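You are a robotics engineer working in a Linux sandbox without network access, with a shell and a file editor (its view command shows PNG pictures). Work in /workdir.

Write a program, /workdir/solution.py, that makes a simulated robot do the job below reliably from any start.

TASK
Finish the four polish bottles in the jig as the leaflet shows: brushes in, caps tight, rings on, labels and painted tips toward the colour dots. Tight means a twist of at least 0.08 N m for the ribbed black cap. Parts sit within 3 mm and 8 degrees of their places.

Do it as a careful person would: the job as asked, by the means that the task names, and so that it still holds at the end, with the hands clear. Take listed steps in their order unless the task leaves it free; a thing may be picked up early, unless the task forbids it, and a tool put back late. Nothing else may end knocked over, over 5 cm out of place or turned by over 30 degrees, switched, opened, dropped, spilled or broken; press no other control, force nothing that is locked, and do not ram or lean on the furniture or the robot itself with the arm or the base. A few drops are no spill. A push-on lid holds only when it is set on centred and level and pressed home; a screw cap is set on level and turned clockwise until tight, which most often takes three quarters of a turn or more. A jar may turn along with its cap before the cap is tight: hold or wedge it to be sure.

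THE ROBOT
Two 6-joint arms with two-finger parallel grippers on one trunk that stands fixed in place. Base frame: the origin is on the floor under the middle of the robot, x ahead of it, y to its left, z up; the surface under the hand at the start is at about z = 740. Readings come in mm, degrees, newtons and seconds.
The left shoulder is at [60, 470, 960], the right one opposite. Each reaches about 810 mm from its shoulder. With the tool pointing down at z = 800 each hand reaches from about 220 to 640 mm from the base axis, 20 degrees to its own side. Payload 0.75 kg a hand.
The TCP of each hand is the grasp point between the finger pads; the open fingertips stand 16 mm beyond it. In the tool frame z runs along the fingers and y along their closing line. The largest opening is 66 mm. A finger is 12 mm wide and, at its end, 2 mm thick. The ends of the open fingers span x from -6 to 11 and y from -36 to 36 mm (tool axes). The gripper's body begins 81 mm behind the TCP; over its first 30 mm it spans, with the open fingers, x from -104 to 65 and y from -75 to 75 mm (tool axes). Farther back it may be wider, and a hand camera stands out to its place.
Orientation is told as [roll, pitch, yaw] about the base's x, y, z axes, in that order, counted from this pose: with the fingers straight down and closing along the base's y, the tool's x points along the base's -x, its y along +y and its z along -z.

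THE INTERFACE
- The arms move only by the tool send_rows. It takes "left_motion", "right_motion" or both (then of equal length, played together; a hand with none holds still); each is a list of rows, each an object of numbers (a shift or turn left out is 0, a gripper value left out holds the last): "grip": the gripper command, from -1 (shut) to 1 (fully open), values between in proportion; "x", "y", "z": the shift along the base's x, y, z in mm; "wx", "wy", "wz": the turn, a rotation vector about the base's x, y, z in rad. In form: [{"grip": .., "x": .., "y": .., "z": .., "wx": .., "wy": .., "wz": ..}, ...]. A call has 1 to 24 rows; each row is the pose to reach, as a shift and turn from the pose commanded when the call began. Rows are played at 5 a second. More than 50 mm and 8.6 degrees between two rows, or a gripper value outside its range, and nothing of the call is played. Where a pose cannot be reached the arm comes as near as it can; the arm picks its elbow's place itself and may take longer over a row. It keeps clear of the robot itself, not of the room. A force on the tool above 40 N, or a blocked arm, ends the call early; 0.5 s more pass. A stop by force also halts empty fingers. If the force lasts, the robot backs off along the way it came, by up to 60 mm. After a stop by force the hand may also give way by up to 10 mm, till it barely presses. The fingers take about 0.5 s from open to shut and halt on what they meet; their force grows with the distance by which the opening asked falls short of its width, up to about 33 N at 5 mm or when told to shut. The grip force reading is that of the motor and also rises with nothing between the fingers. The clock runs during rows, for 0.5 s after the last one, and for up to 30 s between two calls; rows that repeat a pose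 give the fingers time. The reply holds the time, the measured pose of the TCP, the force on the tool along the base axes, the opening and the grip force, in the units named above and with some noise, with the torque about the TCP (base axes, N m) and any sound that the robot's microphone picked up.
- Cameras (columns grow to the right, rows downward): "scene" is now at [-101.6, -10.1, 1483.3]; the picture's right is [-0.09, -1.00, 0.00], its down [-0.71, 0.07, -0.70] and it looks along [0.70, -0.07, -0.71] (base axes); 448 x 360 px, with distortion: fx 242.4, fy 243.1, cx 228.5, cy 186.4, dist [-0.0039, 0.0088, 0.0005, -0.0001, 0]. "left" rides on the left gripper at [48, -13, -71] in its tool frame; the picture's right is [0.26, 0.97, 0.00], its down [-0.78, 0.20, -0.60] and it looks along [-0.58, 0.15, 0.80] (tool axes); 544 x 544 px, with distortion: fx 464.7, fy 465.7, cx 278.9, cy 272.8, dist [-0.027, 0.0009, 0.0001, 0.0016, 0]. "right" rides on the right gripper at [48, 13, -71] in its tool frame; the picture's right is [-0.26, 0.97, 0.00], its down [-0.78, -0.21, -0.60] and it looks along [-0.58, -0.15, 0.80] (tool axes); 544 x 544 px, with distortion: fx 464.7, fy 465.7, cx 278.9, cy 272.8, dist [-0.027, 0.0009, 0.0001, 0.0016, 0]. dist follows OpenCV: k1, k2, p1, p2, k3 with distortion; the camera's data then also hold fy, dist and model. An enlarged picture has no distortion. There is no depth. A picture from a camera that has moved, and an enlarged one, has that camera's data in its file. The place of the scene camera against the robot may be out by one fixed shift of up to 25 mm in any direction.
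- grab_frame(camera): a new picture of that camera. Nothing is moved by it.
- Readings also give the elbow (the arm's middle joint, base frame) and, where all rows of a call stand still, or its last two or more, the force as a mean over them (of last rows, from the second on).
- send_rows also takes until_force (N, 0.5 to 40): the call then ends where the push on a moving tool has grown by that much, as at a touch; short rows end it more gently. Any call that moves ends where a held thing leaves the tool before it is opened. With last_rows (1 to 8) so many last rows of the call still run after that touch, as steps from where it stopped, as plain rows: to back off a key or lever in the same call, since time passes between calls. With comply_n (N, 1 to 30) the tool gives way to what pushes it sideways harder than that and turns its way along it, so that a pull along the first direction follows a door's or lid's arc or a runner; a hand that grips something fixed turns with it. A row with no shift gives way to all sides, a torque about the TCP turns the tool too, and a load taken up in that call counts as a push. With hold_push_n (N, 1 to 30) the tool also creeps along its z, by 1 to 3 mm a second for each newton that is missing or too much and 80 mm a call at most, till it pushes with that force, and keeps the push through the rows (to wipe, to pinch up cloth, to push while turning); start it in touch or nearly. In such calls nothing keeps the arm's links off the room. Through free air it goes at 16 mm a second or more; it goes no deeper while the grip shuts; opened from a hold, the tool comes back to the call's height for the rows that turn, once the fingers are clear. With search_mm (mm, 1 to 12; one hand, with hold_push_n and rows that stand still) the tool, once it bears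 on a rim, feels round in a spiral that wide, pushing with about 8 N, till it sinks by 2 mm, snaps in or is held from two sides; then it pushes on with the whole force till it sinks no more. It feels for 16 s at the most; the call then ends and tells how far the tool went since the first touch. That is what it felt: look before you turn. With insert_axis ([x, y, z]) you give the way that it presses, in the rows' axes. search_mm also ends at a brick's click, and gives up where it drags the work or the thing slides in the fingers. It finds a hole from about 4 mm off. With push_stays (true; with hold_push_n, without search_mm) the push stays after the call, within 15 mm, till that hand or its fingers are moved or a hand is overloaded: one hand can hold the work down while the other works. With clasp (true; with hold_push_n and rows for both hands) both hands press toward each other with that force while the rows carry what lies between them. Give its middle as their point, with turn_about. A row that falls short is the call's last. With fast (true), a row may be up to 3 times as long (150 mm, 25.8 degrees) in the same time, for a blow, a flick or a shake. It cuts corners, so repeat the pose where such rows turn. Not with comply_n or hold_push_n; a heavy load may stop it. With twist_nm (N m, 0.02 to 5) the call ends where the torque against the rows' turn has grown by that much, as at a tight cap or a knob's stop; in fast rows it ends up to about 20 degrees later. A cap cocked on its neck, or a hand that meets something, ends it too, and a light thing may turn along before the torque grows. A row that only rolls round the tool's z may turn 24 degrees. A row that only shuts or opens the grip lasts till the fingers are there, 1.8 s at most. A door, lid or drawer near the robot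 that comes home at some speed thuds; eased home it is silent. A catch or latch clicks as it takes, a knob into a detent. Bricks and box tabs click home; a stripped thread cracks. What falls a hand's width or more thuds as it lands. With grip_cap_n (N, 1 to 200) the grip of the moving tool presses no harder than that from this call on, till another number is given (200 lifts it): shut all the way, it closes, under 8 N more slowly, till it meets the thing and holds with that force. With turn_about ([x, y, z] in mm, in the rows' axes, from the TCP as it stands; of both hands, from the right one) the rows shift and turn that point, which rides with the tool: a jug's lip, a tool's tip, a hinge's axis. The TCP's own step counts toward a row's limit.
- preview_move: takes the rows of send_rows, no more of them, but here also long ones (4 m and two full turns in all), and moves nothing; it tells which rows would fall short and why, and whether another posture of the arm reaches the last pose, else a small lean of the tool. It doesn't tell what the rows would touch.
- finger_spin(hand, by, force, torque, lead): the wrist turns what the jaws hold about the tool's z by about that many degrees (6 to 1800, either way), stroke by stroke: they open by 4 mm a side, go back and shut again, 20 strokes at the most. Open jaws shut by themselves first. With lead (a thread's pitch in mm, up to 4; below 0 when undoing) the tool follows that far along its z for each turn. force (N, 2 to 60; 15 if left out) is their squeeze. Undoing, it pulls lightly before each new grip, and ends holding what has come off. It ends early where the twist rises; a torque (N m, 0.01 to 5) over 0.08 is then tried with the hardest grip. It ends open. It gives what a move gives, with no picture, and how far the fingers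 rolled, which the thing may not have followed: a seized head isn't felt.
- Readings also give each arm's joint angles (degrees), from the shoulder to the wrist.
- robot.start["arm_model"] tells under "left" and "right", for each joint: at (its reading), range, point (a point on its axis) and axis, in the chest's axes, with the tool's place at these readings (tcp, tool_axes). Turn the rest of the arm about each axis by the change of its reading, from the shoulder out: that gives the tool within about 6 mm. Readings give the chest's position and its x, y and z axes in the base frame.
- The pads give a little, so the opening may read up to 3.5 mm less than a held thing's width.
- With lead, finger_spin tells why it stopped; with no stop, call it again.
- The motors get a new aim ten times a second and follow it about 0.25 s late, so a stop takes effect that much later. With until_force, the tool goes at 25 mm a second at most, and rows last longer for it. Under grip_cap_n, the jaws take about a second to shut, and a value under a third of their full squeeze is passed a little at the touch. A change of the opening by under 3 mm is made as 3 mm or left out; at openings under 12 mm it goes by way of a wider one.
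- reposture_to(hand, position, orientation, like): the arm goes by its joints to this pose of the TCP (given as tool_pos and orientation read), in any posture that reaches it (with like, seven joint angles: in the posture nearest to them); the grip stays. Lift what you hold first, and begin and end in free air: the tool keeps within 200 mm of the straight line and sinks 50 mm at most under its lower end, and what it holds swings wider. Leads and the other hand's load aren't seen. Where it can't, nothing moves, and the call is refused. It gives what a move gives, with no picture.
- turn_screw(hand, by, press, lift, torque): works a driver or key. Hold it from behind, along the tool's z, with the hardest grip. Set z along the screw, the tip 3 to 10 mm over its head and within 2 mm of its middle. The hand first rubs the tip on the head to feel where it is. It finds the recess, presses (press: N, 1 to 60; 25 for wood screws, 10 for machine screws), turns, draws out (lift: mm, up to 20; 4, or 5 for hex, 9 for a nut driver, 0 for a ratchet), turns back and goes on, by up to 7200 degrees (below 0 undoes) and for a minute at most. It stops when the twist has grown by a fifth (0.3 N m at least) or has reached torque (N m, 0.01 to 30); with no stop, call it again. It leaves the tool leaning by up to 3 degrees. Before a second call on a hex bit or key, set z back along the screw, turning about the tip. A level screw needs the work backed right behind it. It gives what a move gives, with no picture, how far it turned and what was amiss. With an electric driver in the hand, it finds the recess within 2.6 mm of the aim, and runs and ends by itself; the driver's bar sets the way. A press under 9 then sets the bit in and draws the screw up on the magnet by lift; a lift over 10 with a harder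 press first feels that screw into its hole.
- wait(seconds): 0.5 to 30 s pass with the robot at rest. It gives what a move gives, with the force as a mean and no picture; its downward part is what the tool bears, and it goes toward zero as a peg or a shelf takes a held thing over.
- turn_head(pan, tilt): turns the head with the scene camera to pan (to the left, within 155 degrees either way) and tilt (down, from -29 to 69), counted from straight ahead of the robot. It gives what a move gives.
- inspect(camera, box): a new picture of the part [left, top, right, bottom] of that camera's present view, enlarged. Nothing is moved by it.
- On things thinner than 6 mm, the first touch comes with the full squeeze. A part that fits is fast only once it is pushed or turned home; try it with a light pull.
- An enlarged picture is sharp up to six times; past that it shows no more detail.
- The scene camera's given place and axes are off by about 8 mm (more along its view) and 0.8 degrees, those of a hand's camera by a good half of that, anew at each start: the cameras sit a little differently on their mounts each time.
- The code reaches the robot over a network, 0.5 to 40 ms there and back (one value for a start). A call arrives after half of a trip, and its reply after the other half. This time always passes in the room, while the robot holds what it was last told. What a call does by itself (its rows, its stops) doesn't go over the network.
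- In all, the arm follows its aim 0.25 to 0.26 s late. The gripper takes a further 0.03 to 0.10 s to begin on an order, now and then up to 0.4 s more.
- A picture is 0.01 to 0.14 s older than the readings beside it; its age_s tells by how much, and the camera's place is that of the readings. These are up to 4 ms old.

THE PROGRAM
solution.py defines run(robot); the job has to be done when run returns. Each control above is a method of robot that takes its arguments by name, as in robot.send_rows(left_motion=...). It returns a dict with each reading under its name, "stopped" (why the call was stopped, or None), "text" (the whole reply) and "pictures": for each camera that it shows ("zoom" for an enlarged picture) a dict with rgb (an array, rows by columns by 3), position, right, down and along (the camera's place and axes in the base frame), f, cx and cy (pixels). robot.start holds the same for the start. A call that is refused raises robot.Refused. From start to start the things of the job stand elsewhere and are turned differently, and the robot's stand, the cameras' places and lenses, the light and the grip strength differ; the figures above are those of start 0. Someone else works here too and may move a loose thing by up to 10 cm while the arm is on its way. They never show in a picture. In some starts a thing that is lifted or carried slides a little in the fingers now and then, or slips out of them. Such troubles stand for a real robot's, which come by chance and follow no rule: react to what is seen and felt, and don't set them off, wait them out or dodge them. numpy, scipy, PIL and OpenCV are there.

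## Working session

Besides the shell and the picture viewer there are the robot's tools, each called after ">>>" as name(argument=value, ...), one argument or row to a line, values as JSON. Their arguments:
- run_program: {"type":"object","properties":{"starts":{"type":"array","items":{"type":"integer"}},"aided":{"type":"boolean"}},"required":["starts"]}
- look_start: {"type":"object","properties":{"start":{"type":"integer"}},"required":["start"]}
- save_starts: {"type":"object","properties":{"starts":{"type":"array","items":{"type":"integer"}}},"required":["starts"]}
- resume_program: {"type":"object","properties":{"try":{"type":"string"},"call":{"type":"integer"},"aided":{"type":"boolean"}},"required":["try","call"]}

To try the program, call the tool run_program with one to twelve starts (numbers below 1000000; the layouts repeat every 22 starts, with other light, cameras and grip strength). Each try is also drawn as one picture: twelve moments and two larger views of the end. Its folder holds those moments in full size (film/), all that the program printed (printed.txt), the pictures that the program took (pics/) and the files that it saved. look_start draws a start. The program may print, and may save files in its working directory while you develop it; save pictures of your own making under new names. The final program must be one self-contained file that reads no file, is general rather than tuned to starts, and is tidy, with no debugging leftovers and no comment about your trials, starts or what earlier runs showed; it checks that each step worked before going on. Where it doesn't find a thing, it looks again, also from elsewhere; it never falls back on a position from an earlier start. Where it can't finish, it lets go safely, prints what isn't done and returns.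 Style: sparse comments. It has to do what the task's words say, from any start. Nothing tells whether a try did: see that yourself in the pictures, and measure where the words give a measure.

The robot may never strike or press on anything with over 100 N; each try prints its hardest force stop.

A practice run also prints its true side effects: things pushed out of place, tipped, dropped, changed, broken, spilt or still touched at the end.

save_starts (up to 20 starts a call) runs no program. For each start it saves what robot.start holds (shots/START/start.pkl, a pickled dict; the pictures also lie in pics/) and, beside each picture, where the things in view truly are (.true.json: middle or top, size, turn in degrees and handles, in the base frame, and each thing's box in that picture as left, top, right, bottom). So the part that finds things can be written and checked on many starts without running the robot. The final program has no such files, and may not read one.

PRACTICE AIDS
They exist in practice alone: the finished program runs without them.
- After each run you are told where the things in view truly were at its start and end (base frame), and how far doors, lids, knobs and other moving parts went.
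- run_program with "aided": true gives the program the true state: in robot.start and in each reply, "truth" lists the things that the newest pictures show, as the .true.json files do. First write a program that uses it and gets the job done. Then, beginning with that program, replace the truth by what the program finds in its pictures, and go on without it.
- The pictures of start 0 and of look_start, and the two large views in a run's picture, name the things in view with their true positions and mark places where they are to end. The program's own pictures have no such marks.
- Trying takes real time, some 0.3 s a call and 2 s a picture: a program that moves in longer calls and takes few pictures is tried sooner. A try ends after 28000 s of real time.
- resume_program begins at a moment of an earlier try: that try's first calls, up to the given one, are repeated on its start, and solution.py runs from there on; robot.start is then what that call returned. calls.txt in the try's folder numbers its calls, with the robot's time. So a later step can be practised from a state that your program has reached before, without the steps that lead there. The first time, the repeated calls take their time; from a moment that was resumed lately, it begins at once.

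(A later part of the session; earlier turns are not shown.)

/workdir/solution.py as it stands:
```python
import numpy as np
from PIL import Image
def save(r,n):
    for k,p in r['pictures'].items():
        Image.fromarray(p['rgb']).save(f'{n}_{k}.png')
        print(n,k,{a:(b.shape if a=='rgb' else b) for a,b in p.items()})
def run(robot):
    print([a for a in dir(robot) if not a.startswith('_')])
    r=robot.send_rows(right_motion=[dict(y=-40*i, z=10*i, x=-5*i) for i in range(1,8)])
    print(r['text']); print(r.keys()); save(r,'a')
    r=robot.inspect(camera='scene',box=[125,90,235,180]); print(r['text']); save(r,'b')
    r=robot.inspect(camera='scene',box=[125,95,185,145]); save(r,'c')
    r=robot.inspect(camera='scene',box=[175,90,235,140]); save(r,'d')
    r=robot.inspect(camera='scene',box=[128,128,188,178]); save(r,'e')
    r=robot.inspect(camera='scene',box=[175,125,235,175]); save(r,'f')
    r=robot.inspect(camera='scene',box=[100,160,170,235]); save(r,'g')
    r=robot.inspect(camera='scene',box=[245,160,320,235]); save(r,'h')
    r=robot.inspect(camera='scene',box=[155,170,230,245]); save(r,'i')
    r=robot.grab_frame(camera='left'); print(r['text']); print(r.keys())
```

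>>> run_program(
  starts=[0],
  aided=true,
)

```text
start 0: the program ran to its end; ended at 3 s after 10 calls; force stops 0; side effects: none; picture: runs/004_start0/film.png
truly, at the start (base frame, mm): capping jig middle [527.0, 71.0, 752.0], turned -37.0 degrees; square pink bottle middle [625.0, 238.0, 772.0], turned 152.0 degrees; pink swatch ring middle [542.0, 348.0, 753.0], turned -90.0 degrees; square teal bottle middle [477.0, 272.0, 772.0], turned -90.0 degrees; teal swatch ring middle [713.0, 373.0, 753.0], turned -60.0 degrees; square purple bottle middle [702.0, 277.0, 772.0], turned 101.0 degrees; purple swatch ring middle [476.0, 348.0, 753.0], turned -90.0 degrees; square orange bottle middle [623.0, 296.0, 772.0], turned 150.0 degrees; bottle brush middle [675.0, -209.0, 778.0], turned -90.0 degrees; orange swatch ring middle [538.0, 293.0, 753.0], turned -14.0 degrees; ribbed black cap middle [396.0, -312.0, 750.0], turned -11.0 degrees; ribbed black cap middle [530.0, -243.0, 758.0], turned 138.0 degrees; ribbed black cap middle [432.0, -275.0, 755.0], turned 119.0 degrees; ribbed black cap middle [446.0, -241.0, 758.0], turned -25.0 degrees; bottle board middle [576.0, 310.0, 744.0], turned -90.0 degrees; brush board middle [576.0, -245.0, 765.0], turned -90.0 degrees
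truly, at the end (base frame, mm): capping jig middle [527.0, 71.0, 752.0], turned -37.0 degrees; square pink bottle middle [625.0, 238.0, 772.0], turned 152.0 degrees; bottle brush middle [477.0, -209.0, 778.0], turned -90.0 degrees; pink swatch ring middle [542.0, 348.0, 753.0], turned -90.0 degrees; square teal bottle middle [477.0, 272.0, 772.0], turned -90.0 degrees; bottle brush middle [543.0, -209.0, 778.0], turned -90.0 degrees; teal swatch ring middle [713.0, 373.0, 753.0], turned -60.0 degrees; square purple bottle middle [702.0, 277.0, 772.0], turned 101.0 degrees; bottle brush middle [609.0, -209.0, 778.0], turned -90.0 degrees; purple swatch ring middle [476.0, 348.0, 753.0], turned -90.0 degrees; square orange bottle middle [623.0, 296.0, 772.0], turned 150.0 degrees; bottle brush middle [675.0, -209.0, 778.0], turned -90.0 degrees; orange swatch ring middle [538.0, 293.0, 753.0], turned -14.0 degrees; ribbed black cap middle [396.0, -312.0, 750.0], turned -11.0 degrees; ribbed black cap middle [530.0, -243.0, 758.0], turned 138.0 degrees; ribbed black cap middle [432.0, -275.0, 755.0], turned 119.0 degrees
'right_tool_pos', 'right_orientation', 'right_contact_force', 'right_moment', 'right_opening', 'right_gripper_force', 'right_joint angles', 'right_elbow', "right joints allow a turn about the tool's z of", 'chest position', 'chest axes', 'head pan, tilt', 'truth', 'pictures'])
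3.99 times; it has an f, cx and cy of its own
b zoom {'position': array([-101.6,  -10.1, 1483.3]), 'right': array([-0.095 , -0.9955,  0.    ]), 'down': array([-0.7082,  0.0676, -0.7028]), 'along': array([ 0.6996, -0.0667, -0.7114]), 'f': 967.4, 'cx': 417.6, 'cy': 383.9, 'age_s': 0.017, 'rgb': (358, 448, 3)}
c zoom {'position': array([-101.6,  -10. , 1483.3]), 'right': array([-0.095 , -0.9955,  0.    ]), 'down': array([-0.7082,  0.0676, -0.7028]), 'along': array([ 0.6996, -0.0668, -0.7114]), 'f': 1739.4, 'cx': 751.7, 'cy': 654.5, 'age_s': 0.02, 'rgb': (358, 448, 3)}
d zoom {'position': array([-101.6,  -10. , 1483.3]), 'right': array([-0.095 , -0.9955,  0.    ]), 'down': array([-0.7082,  0.0676, -0.7028]), 'along': array([ 0.6996, -0.0667, -0.7114]), 'f': 1739.4, 'cx': 392.6, 'cy': 690.4, 'age_s': 0.043, 'rgb': (358, 448, 3)}
e zoom {'position': array([-101.6,  -10. , 1483.3]), 'right': array([-0.095 , -0.9955,  0.    ]), 'down': array([-0.7082,  0.0676, -0.7028]), 'along': array([ 0.6996, -0.0667, -0.7114]), 'f': 1742.4, 'cx': 730.9, 'cy': 418.9, 'age_s': 0.023, 'rgb': (358, 448, 3)}
f zoom {'position': array([-101.6,  -10. , 1483.3]), 'right': array([-0.095 , -0.9955,  0.    ]), 'down': array([-0.7082,  0.0676, -0.7028]), 'along': array([ 0.6996, -0.0667, -0.7114]), 'f': 1739.4, 'cx': 392.6, 'cy': 439.7, 'age_s': 0.026, 'rgb': (358, 448, 3)}
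g zoom {'position': array([-101.6,  -10. , 1483.3]), 'right': array([-0.095 , -0.9955,  0.    ]), 'down': array([-0.7082,  0.0676, -0.7028]), 'along': array([ 0.6996, -0.0667, -0.7114]), 'f': 1161.6, 'cx': 672.2, 'cy': 126.1, 'age_s': 0.039, 'rgb': (358, 448, 3)}
h zoom {'position': array([-101.6,  -10. , 1483.3]), 'right': array([-0.095 , -0.9955,  0.    ]), 'down': array([-0.7082,  0.0676, -0.7028]), 'along': array([ 0.6996, -0.0667, -0.7114]), 'f': 1161.6, 'cx': -35.0, 'cy': 126.1, 'age_s': 0.029, 'rgb': (358, 448, 3)}
i zoom {'position': array([-101.6,  -10. , 1483.3]), 'right': array([-0.095 , -0.9955,  0.    ]), 'down': array([-0.7082,  0.0676, -0.7028]), 'along': array([ 0.6996, -0.0667, -0.7114]), 'f': 1161.6, 'cx': 396.5, 'cy': 78.2, 'age_s': 0.019, 'rgb': (358, 448, 3)}
taken
dict_keys(['stopped', 'text', 'taken', 'truth', 'pictures'])
```

```bash
cd /workdir; ls runs/004_start0 runs/004_start0/*/; head -c 2500 runs/004_start0/printed.txt; cat runs/004_start0/calls.txt
cat > mont.py <<'EOF'
import sys
from PIL import Image
out=sys.argv[1]; nc=int(sys.argv[2]); sc=float(sys.argv[3]); fs=sys.argv[4:]
ims=[Image.open(f).convert('RGB') for f in fs]
ims=[i.resize((int(i.width*sc),int(i.height*sc)),Image.LANCZOS) if sc!=1 else i for i in ims]
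w=max(i.width for i in ims);h=max(i.height for i in ims)
W=Image.new('RGB',(w*nc,h*((len(ims)+nc-1)//nc)))
for k,i in enumerate(ims): W.paste(i,((k%nc)*w,(k//nc)*h))
W.save(out)
EOF

```

```text
runs/004_start0:
b_zoom.png
c_zoom.png
calls.txt
d_zoom.png
e_zoom.png
f_zoom.png
film
film.png
g_zoom.png
h_zoom.png
i_zoom.png
pics
printed.txt
solution.py

runs/004_start0/film/:
00_0s.png
01_0s.png
02_0s.png
03_0s.png
04_0s.png
05_0s.png
06_3s.png
07_3s.png
08_3s.png
09_3s.png
10_3s.png
11_3s.png

runs/004_start0/pics/:
000_left.json
000_left.png
000_right.json
000_right.png
000_scene.json
000_scene.png
002_zoom.json
002_zoom.png
003_zoom.json
003_zoom.png
004_zoom.json
004_zoom.png
005_zoom.json
005_zoom.png
006_zoom.json
006_zoom.png
007_zoom.json
007_zoom.png
008_zoom.json
008_zoom.png
009_zoom.json
009_zoom.png
010_left.json
010_left.png
['Refused', 'start']
t: 1.9
left_tool_pos: [438.4, 375.7, 1021.6]
left_orientation: [0.6, 1.3, 0.0]
left_contact_force: [-4.7, 1.6, -2.5]
left_moment: [-0.04, -0.06, 0.02]
left_opening: 66.0
left_gripper_force: 0.1
left_joint angles: [14.1, 7.1, 0.0, 88.4, -0.3, 85.9, 14.0]
left_elbow: [153.1, 446.0, 1250.1]
right_tool_pos: [317.4, -290.9, 1029.7]
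right_orientation: [-0.4, 0.8, 0.4]
right_contact_force: [6.2, 5.4, 2.4]
right_moment: [0.1, -0.05, -0.09]
right_opening: 66.0
right_gripper_force: 0.0
right_joint angles: [34.8, -7.7, 0.0, 104.5, 0.2, 84.1, 34.3]
right_elbow: [76.3, -459.1, 1265.0]
right joints allow a turn about the tool's z of: [140.0, -210.0]
chest position: [0.1, -0.1, 960.0]
chest axes: [[1.0, 0.0, 0.0], [0.0, 1.0, 0.0], [0.0, 0.0, 1.0]]
head pan, tilt: [-5.4, 45.4]
dict_keys(['stopped', 'text', 't', 'left_tool_pos', 'left_orientation', 'left_contact_force', 'left_moment', 'left_opening', 'left_gripper_force', 'left_joint angles', 'left_elbow', 'right_tool_pos', 'right_orientation', 'right_contact_force', 'right_moment', 'right_opening', 'right_gripper_force', 'right_joint angles', 'right_elbow', "right joints allow a turn about the tool's z of", 'chest position', 'chest axes', 'head pan, tilt', 'truth', 'pictures'])
3.99 times; it has an f, cx and cy of its own
b zoom {'position': array([-101.6,  -10.1, 1483.3]), 'right': array([-0.095 , -0.9955,  0.    ]), 'down': array([-0.7082,  0.0676, -0.7028]), 'along': array([ 0.6996, -0.0667, -0.7114]), 'f': 967.4, 'cx': 417.6, 'cy': 383.9, 'age_s': 0.017, 'rgb': (358, 448, 3)}
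c zoom {'position': array([-101.6,  -10. , 1483.3]), 'right': array([-0.095 , -0.9955,  0.    ]), 'down': array([-0.7082,  0.0676, -0.7028]), 'along': array([ 0.6996, -0.0668, -0.7114]), 'f': 1739.4, 'cx': 751.7, 'cy': 654.5, 'age_s': 0.02, 'rgb': (358, 448, 3)}
d zoom {'position': array([-101.6,  -10. , 1483.3]), 'right': array([-0.095 , -0.9955,  0.    ]), 'down': array([-0.7082,  0.0676, -0.7028]), 'along': array([ 0.6996, -0.0667, -0.7114]), 'f': 1739.4, 'cx': 392.6, 'cy': 690.4, 'age_s': 0.043, 'rgb': (358, 448, 3)}
e zoom {'position': array([-101.6,  -10. , 1483.3]), 'right': array([-0.095 , -0.9955,  0.    ]), 'down': array([-0.7082,  0.0676, -0.7028]), 'along': array([ 0.6996, -0.0667, -0.7114]), 'f': 1742.4, 'cx': 730.9, 'cy': 418.9, 'age_s': 0.023, 'rgb': (358, 448, 3)}
f zoom {'position': array([-101.6,  -10. , 1483.3]), 'right': array([-0.095 , -0.9955,  0.    ]), 'down': array([-0.7082,  0.0676, -0.7028]), 'alon1 1.9 s send_rows
2 1.9 s inspect
3 2.0 s inspect
4 2.1 s inspect
5 2.2 s inspect
6 2.2 s inspect
7 2.3 s inspect
8 2.4 s inspect
9 2.5 s inspect
10 2.6 s grab_frame
```

```bash
cd /workdir/runs/004_start0; python3 ../../mont.py ../../m1.png 3 1.4 b_zoom.png c_zoom.png d_zoom.png e_zoom.png f_zoom.png g_zoom.png h_zoom.png i_zoom.png
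```

```text
(no output)
```

View /workdir/m1.png

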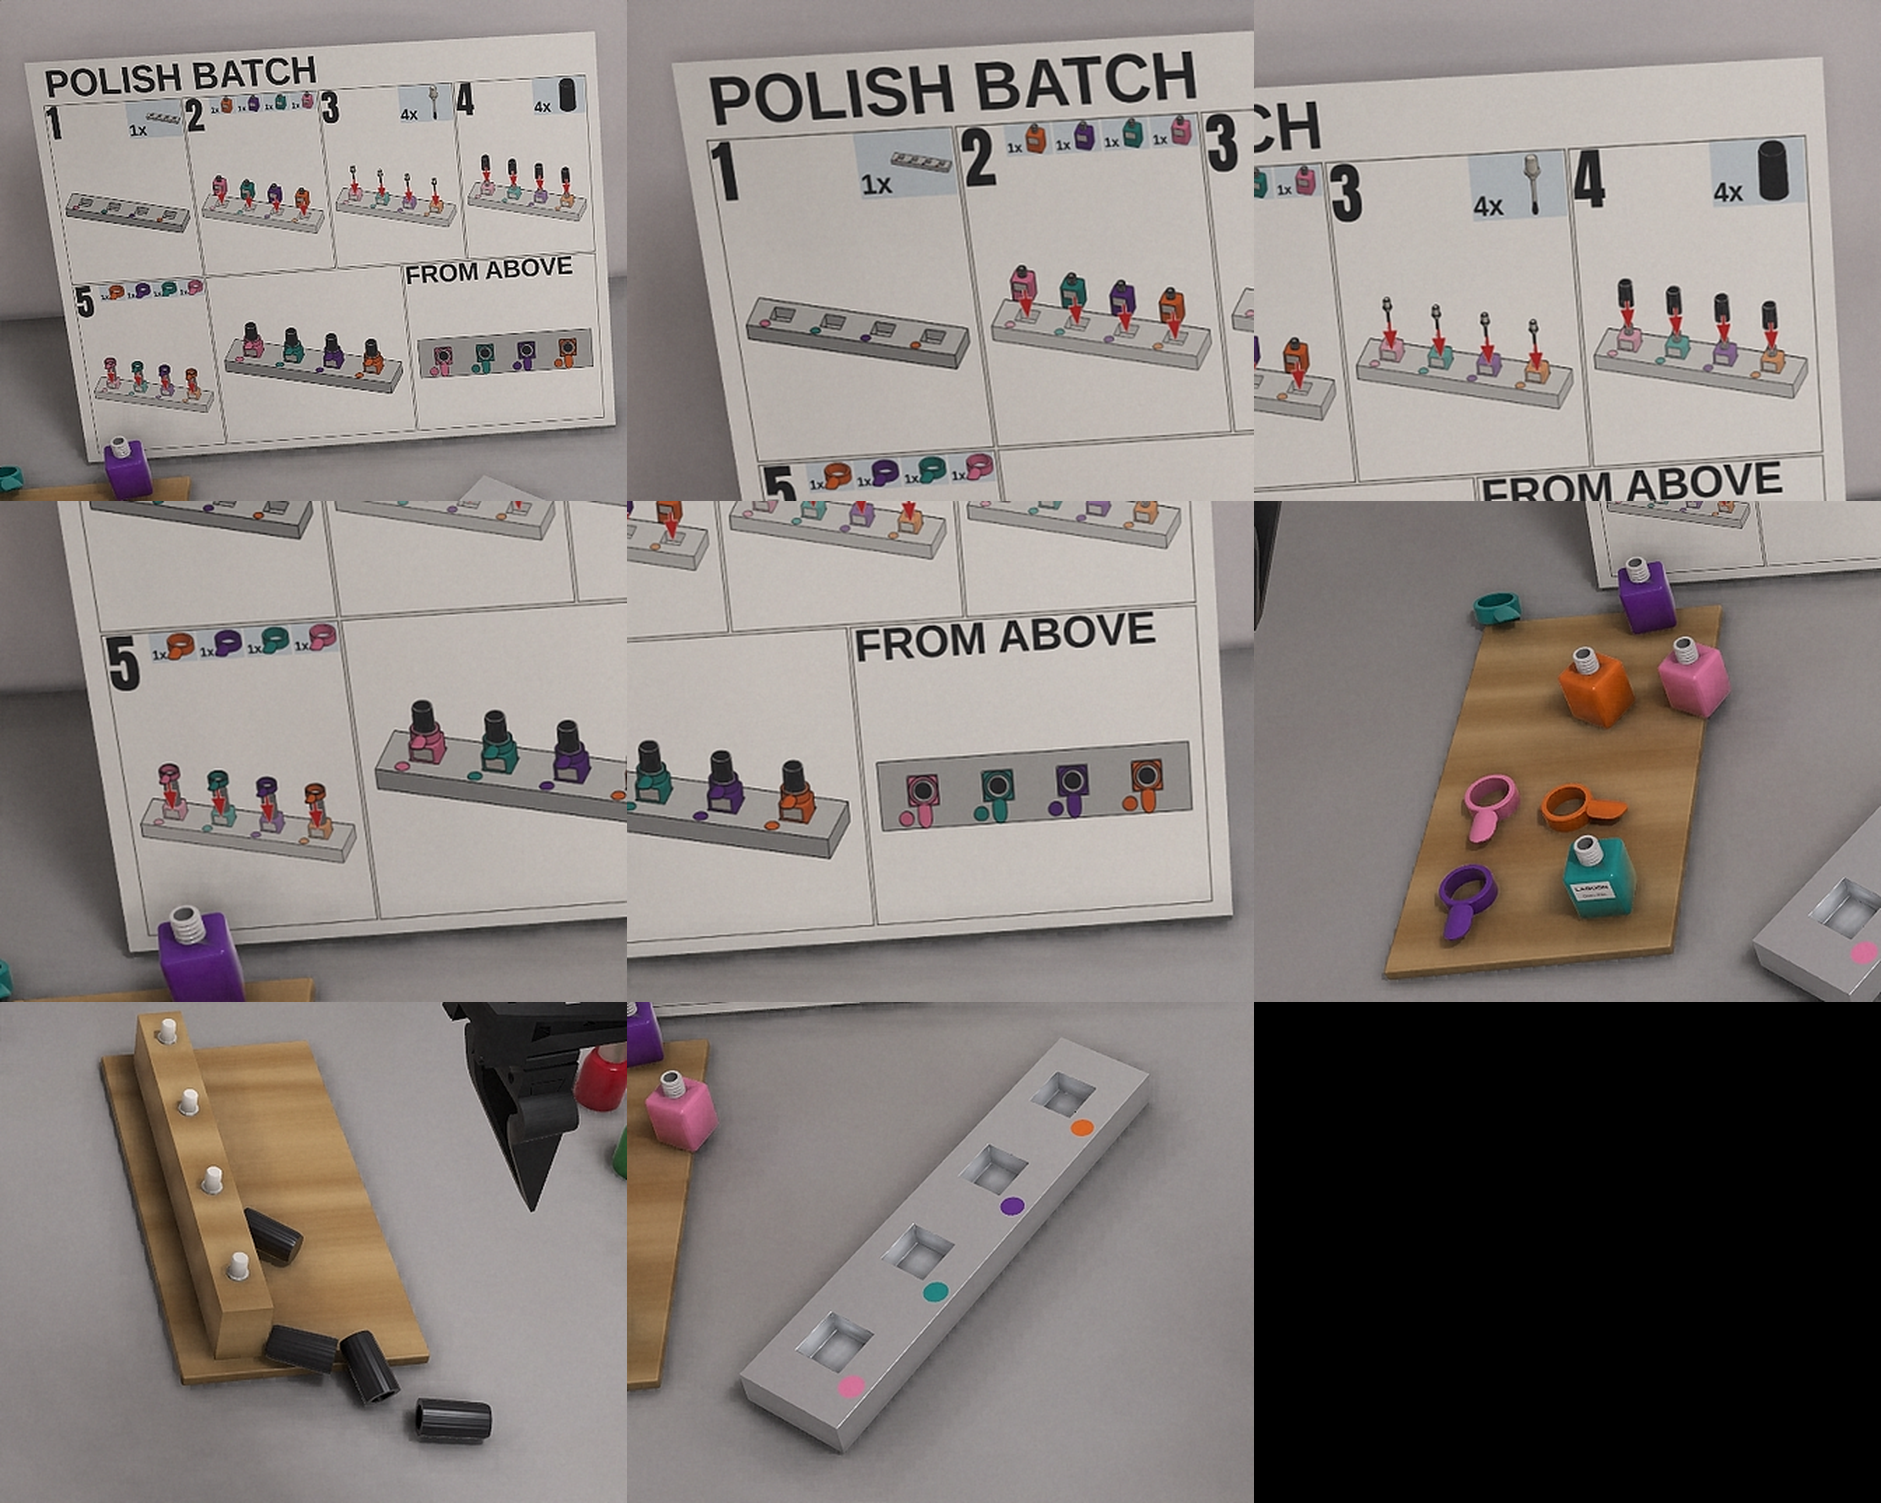

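View /workdir/runs/004_start0/film.png

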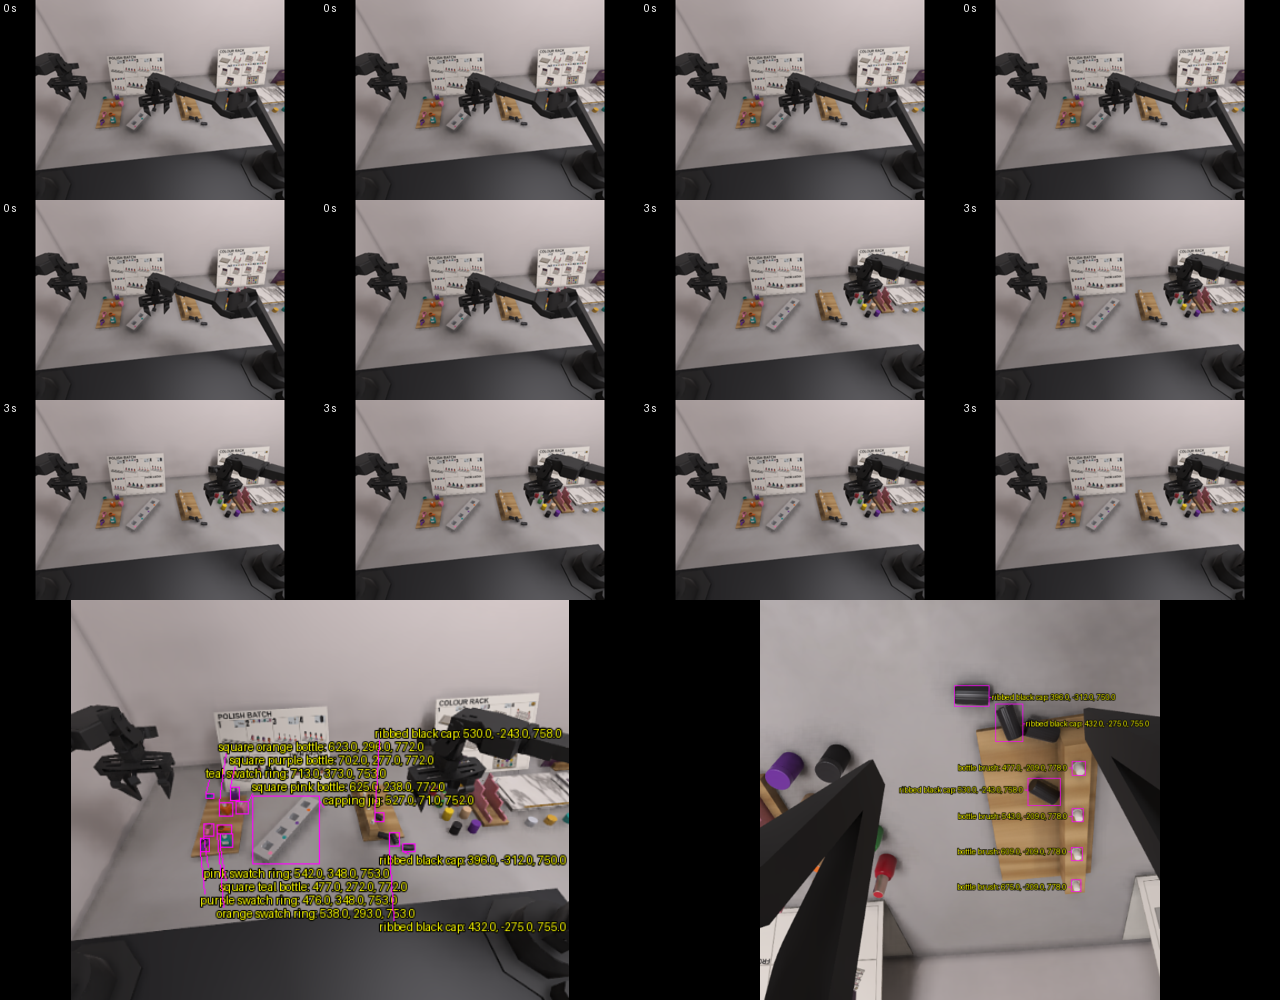

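```bash
cd /workdir; python3 -c "
import pickle,numpy as np
np.set_printoptions(precision=2,suppress=True,linewidth=200)
for s in range(22):
    d=pickle.load(open(f'shots/{s}/start.pkl','rb'))
    m=d['arm_model']; p=np.array(m['left']['point']); q=np.array(m['right']['point'])
    sc=d['pictures']['scene']; l=d['pictures']['left']
    print(s,d['chest position'],p[1],q[1],np.linalg.norm(p[3]-p[1]).round(1),np.linalg.norm(p[5]-p[3]).round(1),np.linalg.norm(m['left']['tcp']-p[5]).round(1),'scene',sc['position'],sc['f'],sc['rgb'].shape[:2],'hand',l['f'],l['rgb'].shape[:2],d['left_opening'], d['left_tool_pos'],d['right_tool_pos'])
from scipy.spatial.transform import Rotation as R
for s in range(22):
    d=pickle.load(open(f'shots/{s}/start.pkl','rb'))
    out=[]
    for h in ['left','right']:
        Rt=R.from_euler('xyz',d[h+'_orientation'],degrees=True).as_matrix()@np.diag([-1,1,-1])
        c=d['pictures'][h]
        out+=[Rt.T@(c['position']-d[h+'_tool_pos']),Rt.T@c['along'],Rt.T@c['right']]
    print(s,*out, c['dist'], c['cx'], c['cy'], c['model'])
"
```

```text
0 [0.1, -0.1, 960.0] [ 60. 470.   0.] [  60. -470.    0.] 305.9 300.0 199.7 scene [-101.6  -10.1 1483.3] 242.4 (360, 448) hand 464.7 (544, 544) 66.0 [439.0, 375.5, 1021.6] [350.0, -15.8, 954.7]
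1 [-0.0, -0.0, 960.2] [ 60. 470.   0.] [  60. -470.    0.] 305.8 300.1 199.7 scene [-104.3   -9.6 1479.3] 220.3 (360, 448) hand 464.7 (544, 544) 66.0 [372.8, 365.3, 1030.1] [287.1, -7.2, 1038.2]
2 [-0.0, 0.1, 959.9] [ 60. 470.   0.] [  60. -470.    0.] 305.9 300.0 199.7 scene [-123.5   -9.3 1458.5] 181.8 (360, 448) hand 464.7 (544, 544) 66.1 [434.7, 370.3, 996.5] [349.7, -33.8, 955.3]
3 [0.1, 0.0, 960.1] [ 60. 470.   0.] [  60. -470.    0.] 305.8 300.0 199.7 scene [ -94.4   10.  1494.9] 172.6 (360, 448) hand 464.7 (544, 544) 65.9 [417.2, 334.4, 979.2] [347.1, -57.3, 1003.0]
4 [-0.1, -0.1, 960.0] [ 60. 470.   0.] [  60. -470.    0.] 305.8 300.0 199.7 scene [-114.3    9.1 1467.3] 239.7 (360, 448) hand 464.7 (544, 544) 65.9 [395.9, 303.9, 1007.5] [347.6, -47.9, 985.0]
5 [0.0, 0.1, 960.1] [ 60. 470.   0.] [  60. -470.    0.] 305.9 300.0 199.7 scene [ -97.6    3.6 1488.8] 217.3 (360, 448) hand 464.7 (544, 544) 66.0 [343.7, 238.3, 1040.5] [348.3, -44.3, 998.5]
6 [0.2, -0.1, 960.1] [ 60. 470.   0.] [  60. -470.    0.] 305.9 300.0 199.7 scene [ -98.7    0.2 1487. ] 235.1 (360, 448) hand 464.7 (544, 544) 65.9 [338.0, 322.8, 1055.8] [286.7, -21.6, 1051.7]
7 [-0.1, 0.1, 959.8] [ 60. 470.   0.] [  60. -470.    0.] 305.9 300.0 199.7 scene [ -93.6  -12.2 1497.1] 217.4 (360, 448) hand 464.7 (544, 544) 66.1 [374.5, 249.0, 1006.5] [346.5, -62.1, 1018.7]
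8 [-0.0, 0.1, 960.0] [ 60. 470.   0.] [  60. -470.    0.] 305.8 300.0 199.7 scene [-105.8  -17.8 1478.8] 209.9 (360, 448) hand 464.7 (544, 544) 66.1 [403.5, 310.0, 984.2] [348.2, -45.7, 955.3]
9 [-0.1, 0.1, 960.0] [ 60. 470.   0.] [  60. -470.    0.] 305.9 300.0 199.7 scene [-108.2   11.5 1474.5] 196.8 (360, 448) hand 464.7 (544, 544) 66.0 [372.0, 304.6, 1061.4] [348.9, -42.6, 955.4]
10 [0.0, -0.0, 959.9] [ 60. 470.   0.] [  60. -470.    0.] 305.9 300.0 199.8 scene [-122.5   19.  1460.8] 180.0 (360, 448) hand 464.7 (544, 544) 66.1 [425.6, 269.3, 981.3] [282.7, -58.7, 1058.9]
11 [0.2, -0.1, 959.7] [ 60. 470.   0.] [  60. -470.    0.] 305.9 300.0 199.7 scene [-100.2   -2.7 1484.4] 211.6 (360, 448) hand 464.7 (544, 544) 66.0 [416.2, 375.9, 978.8] [284.7, -41.9, 1054.6]
12 [-0.2, 0.0, 960.0] [ 60. 470.   0.] [  60. -470.    0.] 305.8 300.0 199.8 scene [-101.7   -2.9 1482.3] 237.3 (360, 448) hand 464.7 (544, 544) 66.0 [397.5, 367.2, 1036.6] [349.6, -32.6, 955.5]
13 [-0.1, 0.1, 959.9] [ 60. 470.   0.] [  60. -470.    0.] 305.9 300.0 199.8 scene [ -94.1  -10.6 1495.7] 179.3 (360, 448) hand 464.7 (544, 544) 66.0 [452.3, 353.8, 1042.0] [347.3, -50.9, 955.9]
14 [0.0, 0.1, 960.1] [ 60. 470.   0.] [  60. -470.    0.] 305.8 300.0 199.7 scene [-116.1    0.7 1465. ] 215.1 (360, 448) hand 464.7 (544, 544) 66.0 [375.0, 264.3, 1002.7] [350.2, -14.7, 954.7]
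15 [0.0, 0.1, 959.9] [ 60. 470.   0.] [  60. -470.    0.] 305.9 300.0 199.7 scene [ -95.    -5.7 1493.5] 225.9 (360, 448) hand 464.7 (544, 544) 66.0 [358.2, 329.3, 1063.5] [350.2, -17.8, 954.8]
16 [0.1, -0.1, 959.9] [ 60. 470.   0.] [  60. -470.    0.] 305.9 300.0 199.7 scene [-116.8    2.8 1464.3] 188.7 (360, 448) hand 464.7 (544, 544) 65.9 [357.6, 276.8, 1065.3] [348.0, -44.1, 954.8]
17 [0.0, 0.1, 960.1] [ 60. 470.   0.] [  60. -470.    0.] 305.9 299.9 199.7 scene [-103.7    9.7 1480.2] 185.1 (360, 448) hand 464.7 (544, 544) 66.0 [364.3, 295.0, 1009.7] [284.2, -46.7, 1084.2]
18 [-0.1, 0.1, 959.9] [ 60. 470.   0.] [  60. -470.    0.] 305.8 300.0 199.7 scene [-110.1    1.5 1471.4] 197.1 (360, 448) hand 464.7 (544, 544) 66.1 [389.2, 398.4, 1049.6] [350.1, -26.9, 997.3]
19 [0.0, -0.2, 960.1] [ 60. 470.   0.] [  60. -470.    0.] 305.8 300.0 199.7 scene [ -92.7  -14.8 1499.6] 186.0 (360, 448) hand 464.7 (544, 544) 65.9 [349.2, 314.1, 1056.7] [286.3, -19.7, 1033.8]
20 [0.2, -0.1, 960.0] [ 60. 470.   0.] [  60. -470.    0.] 305.8 300.0 199.7 scene [ -95.9   20.4 1495. ] 183.9 (360, 448) hand 464.7 (544, 544) 66.0 [365.1, 298.4, 998.8] [350.0, -17.6, 954.9]
21 [-0.0, 0.0, 960.0] [ 60. 470.   0.] [  60. -470.    0.] 305.9 299.9 199.7 scene [-105.7   10.4 1477.5] 226.5 (360, 448) hand 464.7 (544, 544) 66.1 [405.9, 374.1, 1068.1] [350.6, -0.3, 954.8]
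0 [ 47.55 -13.31 -69.79] [-0.58  0.15  0.8 ] [0.25 0.97 0.  ] [ 47.8   12.63 -71.72] [-0.58 -0.15  0.8 ] [-0.26  0.97  0.  ] [-0.03  0.    0.    0.    0.  ] 278.9 272.8 radial
1 [ 47.66 -12.91 -70.29] [-0.58  0.15  0.8 ] [0.26 0.97 0.  ] [ 48.15  12.72 -71.3 ] [-0.58 -0.15  0.8 ] [-0.25  0.97 -0.  ] [-0.03  0.    0.    0.    0.  ] 278.9 272.8 radial
2 [ 47.55 -12.59 -69.71] [-0.58  0.15  0.8 ] [0.26 0.97 0.  ] [ 48.08  12.55 -71.87] [-0.58 -0.15  0.8 ] [-0.26  0.97  0.  ] [-0.03  0.    0.    0.    0.  ] 278.9 272.8 radial
3 [ 47.92 -12.42 -69.76] [-0.58  0.15  0.8 ] [ 0.26  0.97 -0.  ] [ 48.21  12.66 -71.58] [-0.58 -0.15  0.8 ] [-0.26  0.97 -0.  ] [-0.03  0.    0.    0.    0.  ] 278.9 272.8 radial
4 [ 47.45 -13.23 -69.81] [-0.58  0.15  0.8 ] [ 0.26  0.97 -0.  ] [ 48.13  12.78 -71.69] [-0.58 -0.15  0.8 ] [-0.26  0.97 -0.  ] [-0.03  0.    0.    0.    0.  ] 278.9 272.8 radial
5 [ 48.46 -13.13 -70.  ] [-0.58  0.15  0.8 ] [ 0.25  0.97 -0.  ] [ 48.18  13.04 -71.6 ] [-0.58 -0.15  0.8 ] [-0.26  0.97 -0.  ] [-0.03  0.    0.    0.    0.  ] 278.9 272.8 radial
6 [ 47.71 -12.36 -70.49] [-0.58  0.15  0.8 ] [ 0.26  0.97 -0.  ] [ 47.93  12.94 -71.66] [-0.58 -0.15  0.8 ] [-0.26  0.97 -0.  ] [-0.03  0.    0.    0.    0.  ] 278.9 272.8 radial
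7 [ 48.43 -13.25 -70.03] [-0.58  0.15  0.8 ] [0.25 0.97 0.  ] [ 48.06  12.46 -71.75] [-0.58 -0.15  0.8 ] [-0.26  0.97 -0.  ] [-0.03  0.    0.    0.    0.  ] 278.9 272.8 radial
8 [ 48.43 -13.07 -70.11] [-0.58  0.15  0.8 ] [0.26 0.97 0.  ] [ 48.08  12.44 -71.79] [-0.58 -0.15  0.8 ] [-0.26  0.97 -0.  ] [-0.03  0.    0.    0.    0.  ] 278.9 272.8 radial
9 [ 47.62 -13.27 -69.62] [-0.58  0.15  0.8 ] [ 0.25  0.97 -0.  ] [ 47.98  12.35 -71.87] [-0.58 -0.15  0.8 ] [-0.26  0.97 -0.  ] [-0.03  0.    0.    0.    0.  ] 278.9 272.8 radial
10 [ 48.21 -12.01 -70.34] [-0.58  0.15  0.8 ] [0.26 0.97 0.  ] [ 47.97  12.88 -71.36] [-0.58 -0.15  0.8 ] [-0.26  0.97  0.  ] [-0.03  0.    0.    0.    0.  ] 278.9 272.8 radial
11 [ 47.47 -12.68 -69.85] [-0.58  0.15  0.8 ] [0.26 0.97 0.  ] [ 48.06  12.63 -71.87] [-0.58 -0.15  0.8 ] [-0.25  0.97 -0.  ] [-0.03  0.    0.    0.    0.  ] 278.9 272.8 radial
12 [ 47.83 -13.31 -70.27] [-0.58  0.16  0.8 ] [ 0.26  0.97 -0.  ] [ 48.28  12.46 -71.67] [-0.58 -0.15  0.8 ] [-0.25  0.97 -0.  ] [-0.03  0.    0.    0.    0.  ] 278.9 272.8 radial
13 [ 48.45 -12.82 -69.97] [-0.58  0.15  0.8 ] [0.26 0.97 0.  ] [ 48.2   13.06 -71.7 ] [-0.58 -0.15  0.8 ] [-0.26  0.97  0.  ] [-0.03  0.    0.    0.    0.  ] 278.9 272.8 radial
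14 [ 48.7  -13.27 -70.09] [-0.58  0.15  0.8 ] [0.26 0.97 0.  ] [ 47.98  12.73 -71.89] [-0.58 -0.15  0.8 ] [-0.26  0.97  0.  ] [-0.03  0.    0.    0.    0.  ] 278.9 272.8 radial
15 [ 47.53 -12.39 -69.89] [-0.58  0.15  0.8 ] [0.26 0.97 0.  ] [ 47.85  12.81 -71.7 ] [-0.58 -0.15  0.8 ] [-0.26  0.97 -0.  ] [-0.03  0.    0.    0.    0.  ] 278.9 272.8 radial
16 [ 47.6  -13.23 -69.85] [-0.58  0.15  0.8 ] [0.26 0.97 0.  ] [ 47.89  12.53 -71.99] [-0.58 -0.15  0.8 ] [-0.26  0.97 -0.  ] [-0.03  0.    0.    0.    0.  ] 278.9 272.8 radial
17 [ 47.5  -12.65 -69.82] [-0.58  0.15  0.8 ] [ 0.26  0.97 -0.  ] [ 47.73  12.56 -71.73] [-0.58 -0.15  0.8 ] [-0.26  0.97  0.  ] [-0.03  0.    0.    0.    0.  ] 278.9 272.8 radial
18 [ 48.75 -12.52 -70.06] [-0.58  0.15  0.8 ] [0.26 0.97 0.  ] [ 48.08  12.93 -72.  ] [-0.58 -0.15  0.8 ] [-0.26  0.97  0.  ] [-0.03  0.    0.    0.    0.  ] 278.9 272.8 radial
19 [ 48.11 -12.27 -70.08] [-0.58  0.15  0.8 ] [ 0.26  0.97 -0.  ] [ 47.93  12.89 -71.91] [-0.58 -0.15  0.8 ] [-0.26  0.97 -0.  ] [-0.03  0.    0.    0.    0.  ] 278.9 272.8 radial
20 [ 48.1  -13.27 -70.09] [-0.58  0.15  0.8 ] [0.26 0.97 0.  ] [ 48.29  12.21 -71.9 ] [-0.58 -0.15  0.8 ] [-0.26  0.97  0.  ] [-0.03  0.    0.    0.    0.  ] 278.9 272.8 radial
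21 [ 47.72 -12.32 -69.76] [-0.58  0.15  0.8 ] [ 0.26  0.97 -0.  ] [ 47.88  13.01 -71.73] [-0.58 -0.15  0.8 ] [-0.26  0.97 -0.  ] [-0.03  0.    0.    0.    0.  ] 278.9 272.8 radial
```

```bash
mkdir -p /workdir/dev; cd /workdir; cat > dev/x0.py <<'EOF'
import numpy as np, pickle, time, os
from scipy.spatial.transform import Rotation as Rot
np.set_printoptions(precision=2,suppress=True,linewidth=200)
DOWN=np.diag([-1.,1,-1])
def Rx(a): return Rot.from_euler('x',a,degrees=True).as_matrix()
def Ry(a): return Rot.from_euler('y',a,degrees=True).as_matrix()
def Rz(a): return Rot.from_euler('z',a,degrees=True).as_matrix()
class Rec:
    def __init__(s,robot):
        s.robot=robot; s.log=[('start',{},robot.start,time.time())]; s.r=robot.start
    def call(s,name,**k):
        r=getattr(s.robot,name)(**k)
        s.log.append((name,k,r,time.time()))
        if 'left_tool_pos' in r: s.r=r
        return r
    def pose(s,h):
        return np.array(s.r[h+'_tool_pos']),Rot.from_euler('xyz',s.r[h+'_orientation'],degrees=True).as_matrix()@DOWN
    def shift(s,h,d,w=(0,0,0),step=40,hold=0,grip=None,**k):
        d=np.array(d,float);w=np.array(w,float)
        n=int(max(1,np.ceil(np.linalg.norm(d)/step),np.ceil(np.degrees(np.linalg.norm(w))/8)))
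        while n>0:
            m=min(n,24-hold)
            rows=[dict(zip(('x','y','z','wx','wy','wz'),map(float,np.r_[d,w]*i/n))) for i in range(1,m+1)]
            rows+=rows[-1:]*hold
            if grip is not None:
                for r in rows: r['grip']=grip
            r=s.call('send_rows',**{h+'_motion':rows},**k)
            if r['stopped']: print('stopped',r['stopped']); break
            d=d*(1-m/n);w=w*(1-m/n);n-=m
        return r
    def go(s,h,p,R,**k):
        p0,R0=s.pose(h)
        return s.shift(h,np.array(p)-p0,Rot.from_matrix(R@R0.T).as_rotvec(),**k)
    def err(s,h,p,R):
        p0,R0=s.pose(h)
        return np.r_[p0-p,np.degrees(Rot.from_matrix(R0@R.T).as_rotvec())]
    def save(s,n='log.pkl'): pickle.dump(s.log,open(n,'wb'))
def aim(az,tilt,roll=0): return Rz(az)@Ry(-tilt)@DOWN@Rz(roll)
EOF
cat dev/x0.py > solution.py; cat >> solution.py <<'EOF'
def run(robot):
    S=Rec(robot)
    t0=time.time()
    S.go('right',[320,-300,1000],aim(20,0))
    p=np.array([400,170,860.]);R=aim(-40,0)
    for i in range(6):
        S.go('left',p,R); print('err',S.err('left',p,R),S.r['left_contact_force'],S.r['t'],time.time()-t0)
    for ax in range(3):
      for sg in (1,-1):
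        for i in range(8):
            d=np.zeros(3);d[ax]=sg*1.0
            S.shift('left',d); print(ax,sg,S.err('left',p,R),S.r['left_contact_force'])
    print('t',S.r['t'],time.time()-t0)
    for i in range(4):
        S.call('grab_frame',camera='left');print('pic',time.time()-t0)
    for i in range(2):
        S.call('inspect',camera='left',box=[150,150,350,350]);print('zoom',time.time()-t0)
    for i in range(2):
        S.call('inspect',camera='scene',box=[150,150,250,250]);print('zoom',time.time()-t0)
    S.call('wait',seconds=20);print('wait',time.time()-t0,S.err('left',p,R))
    S.shift('left',[0,0,100],step=5);print('20rows',time.time()-t0,S.err('left',p,R))
    S.save()
EOF
```

```text
(no output)
```

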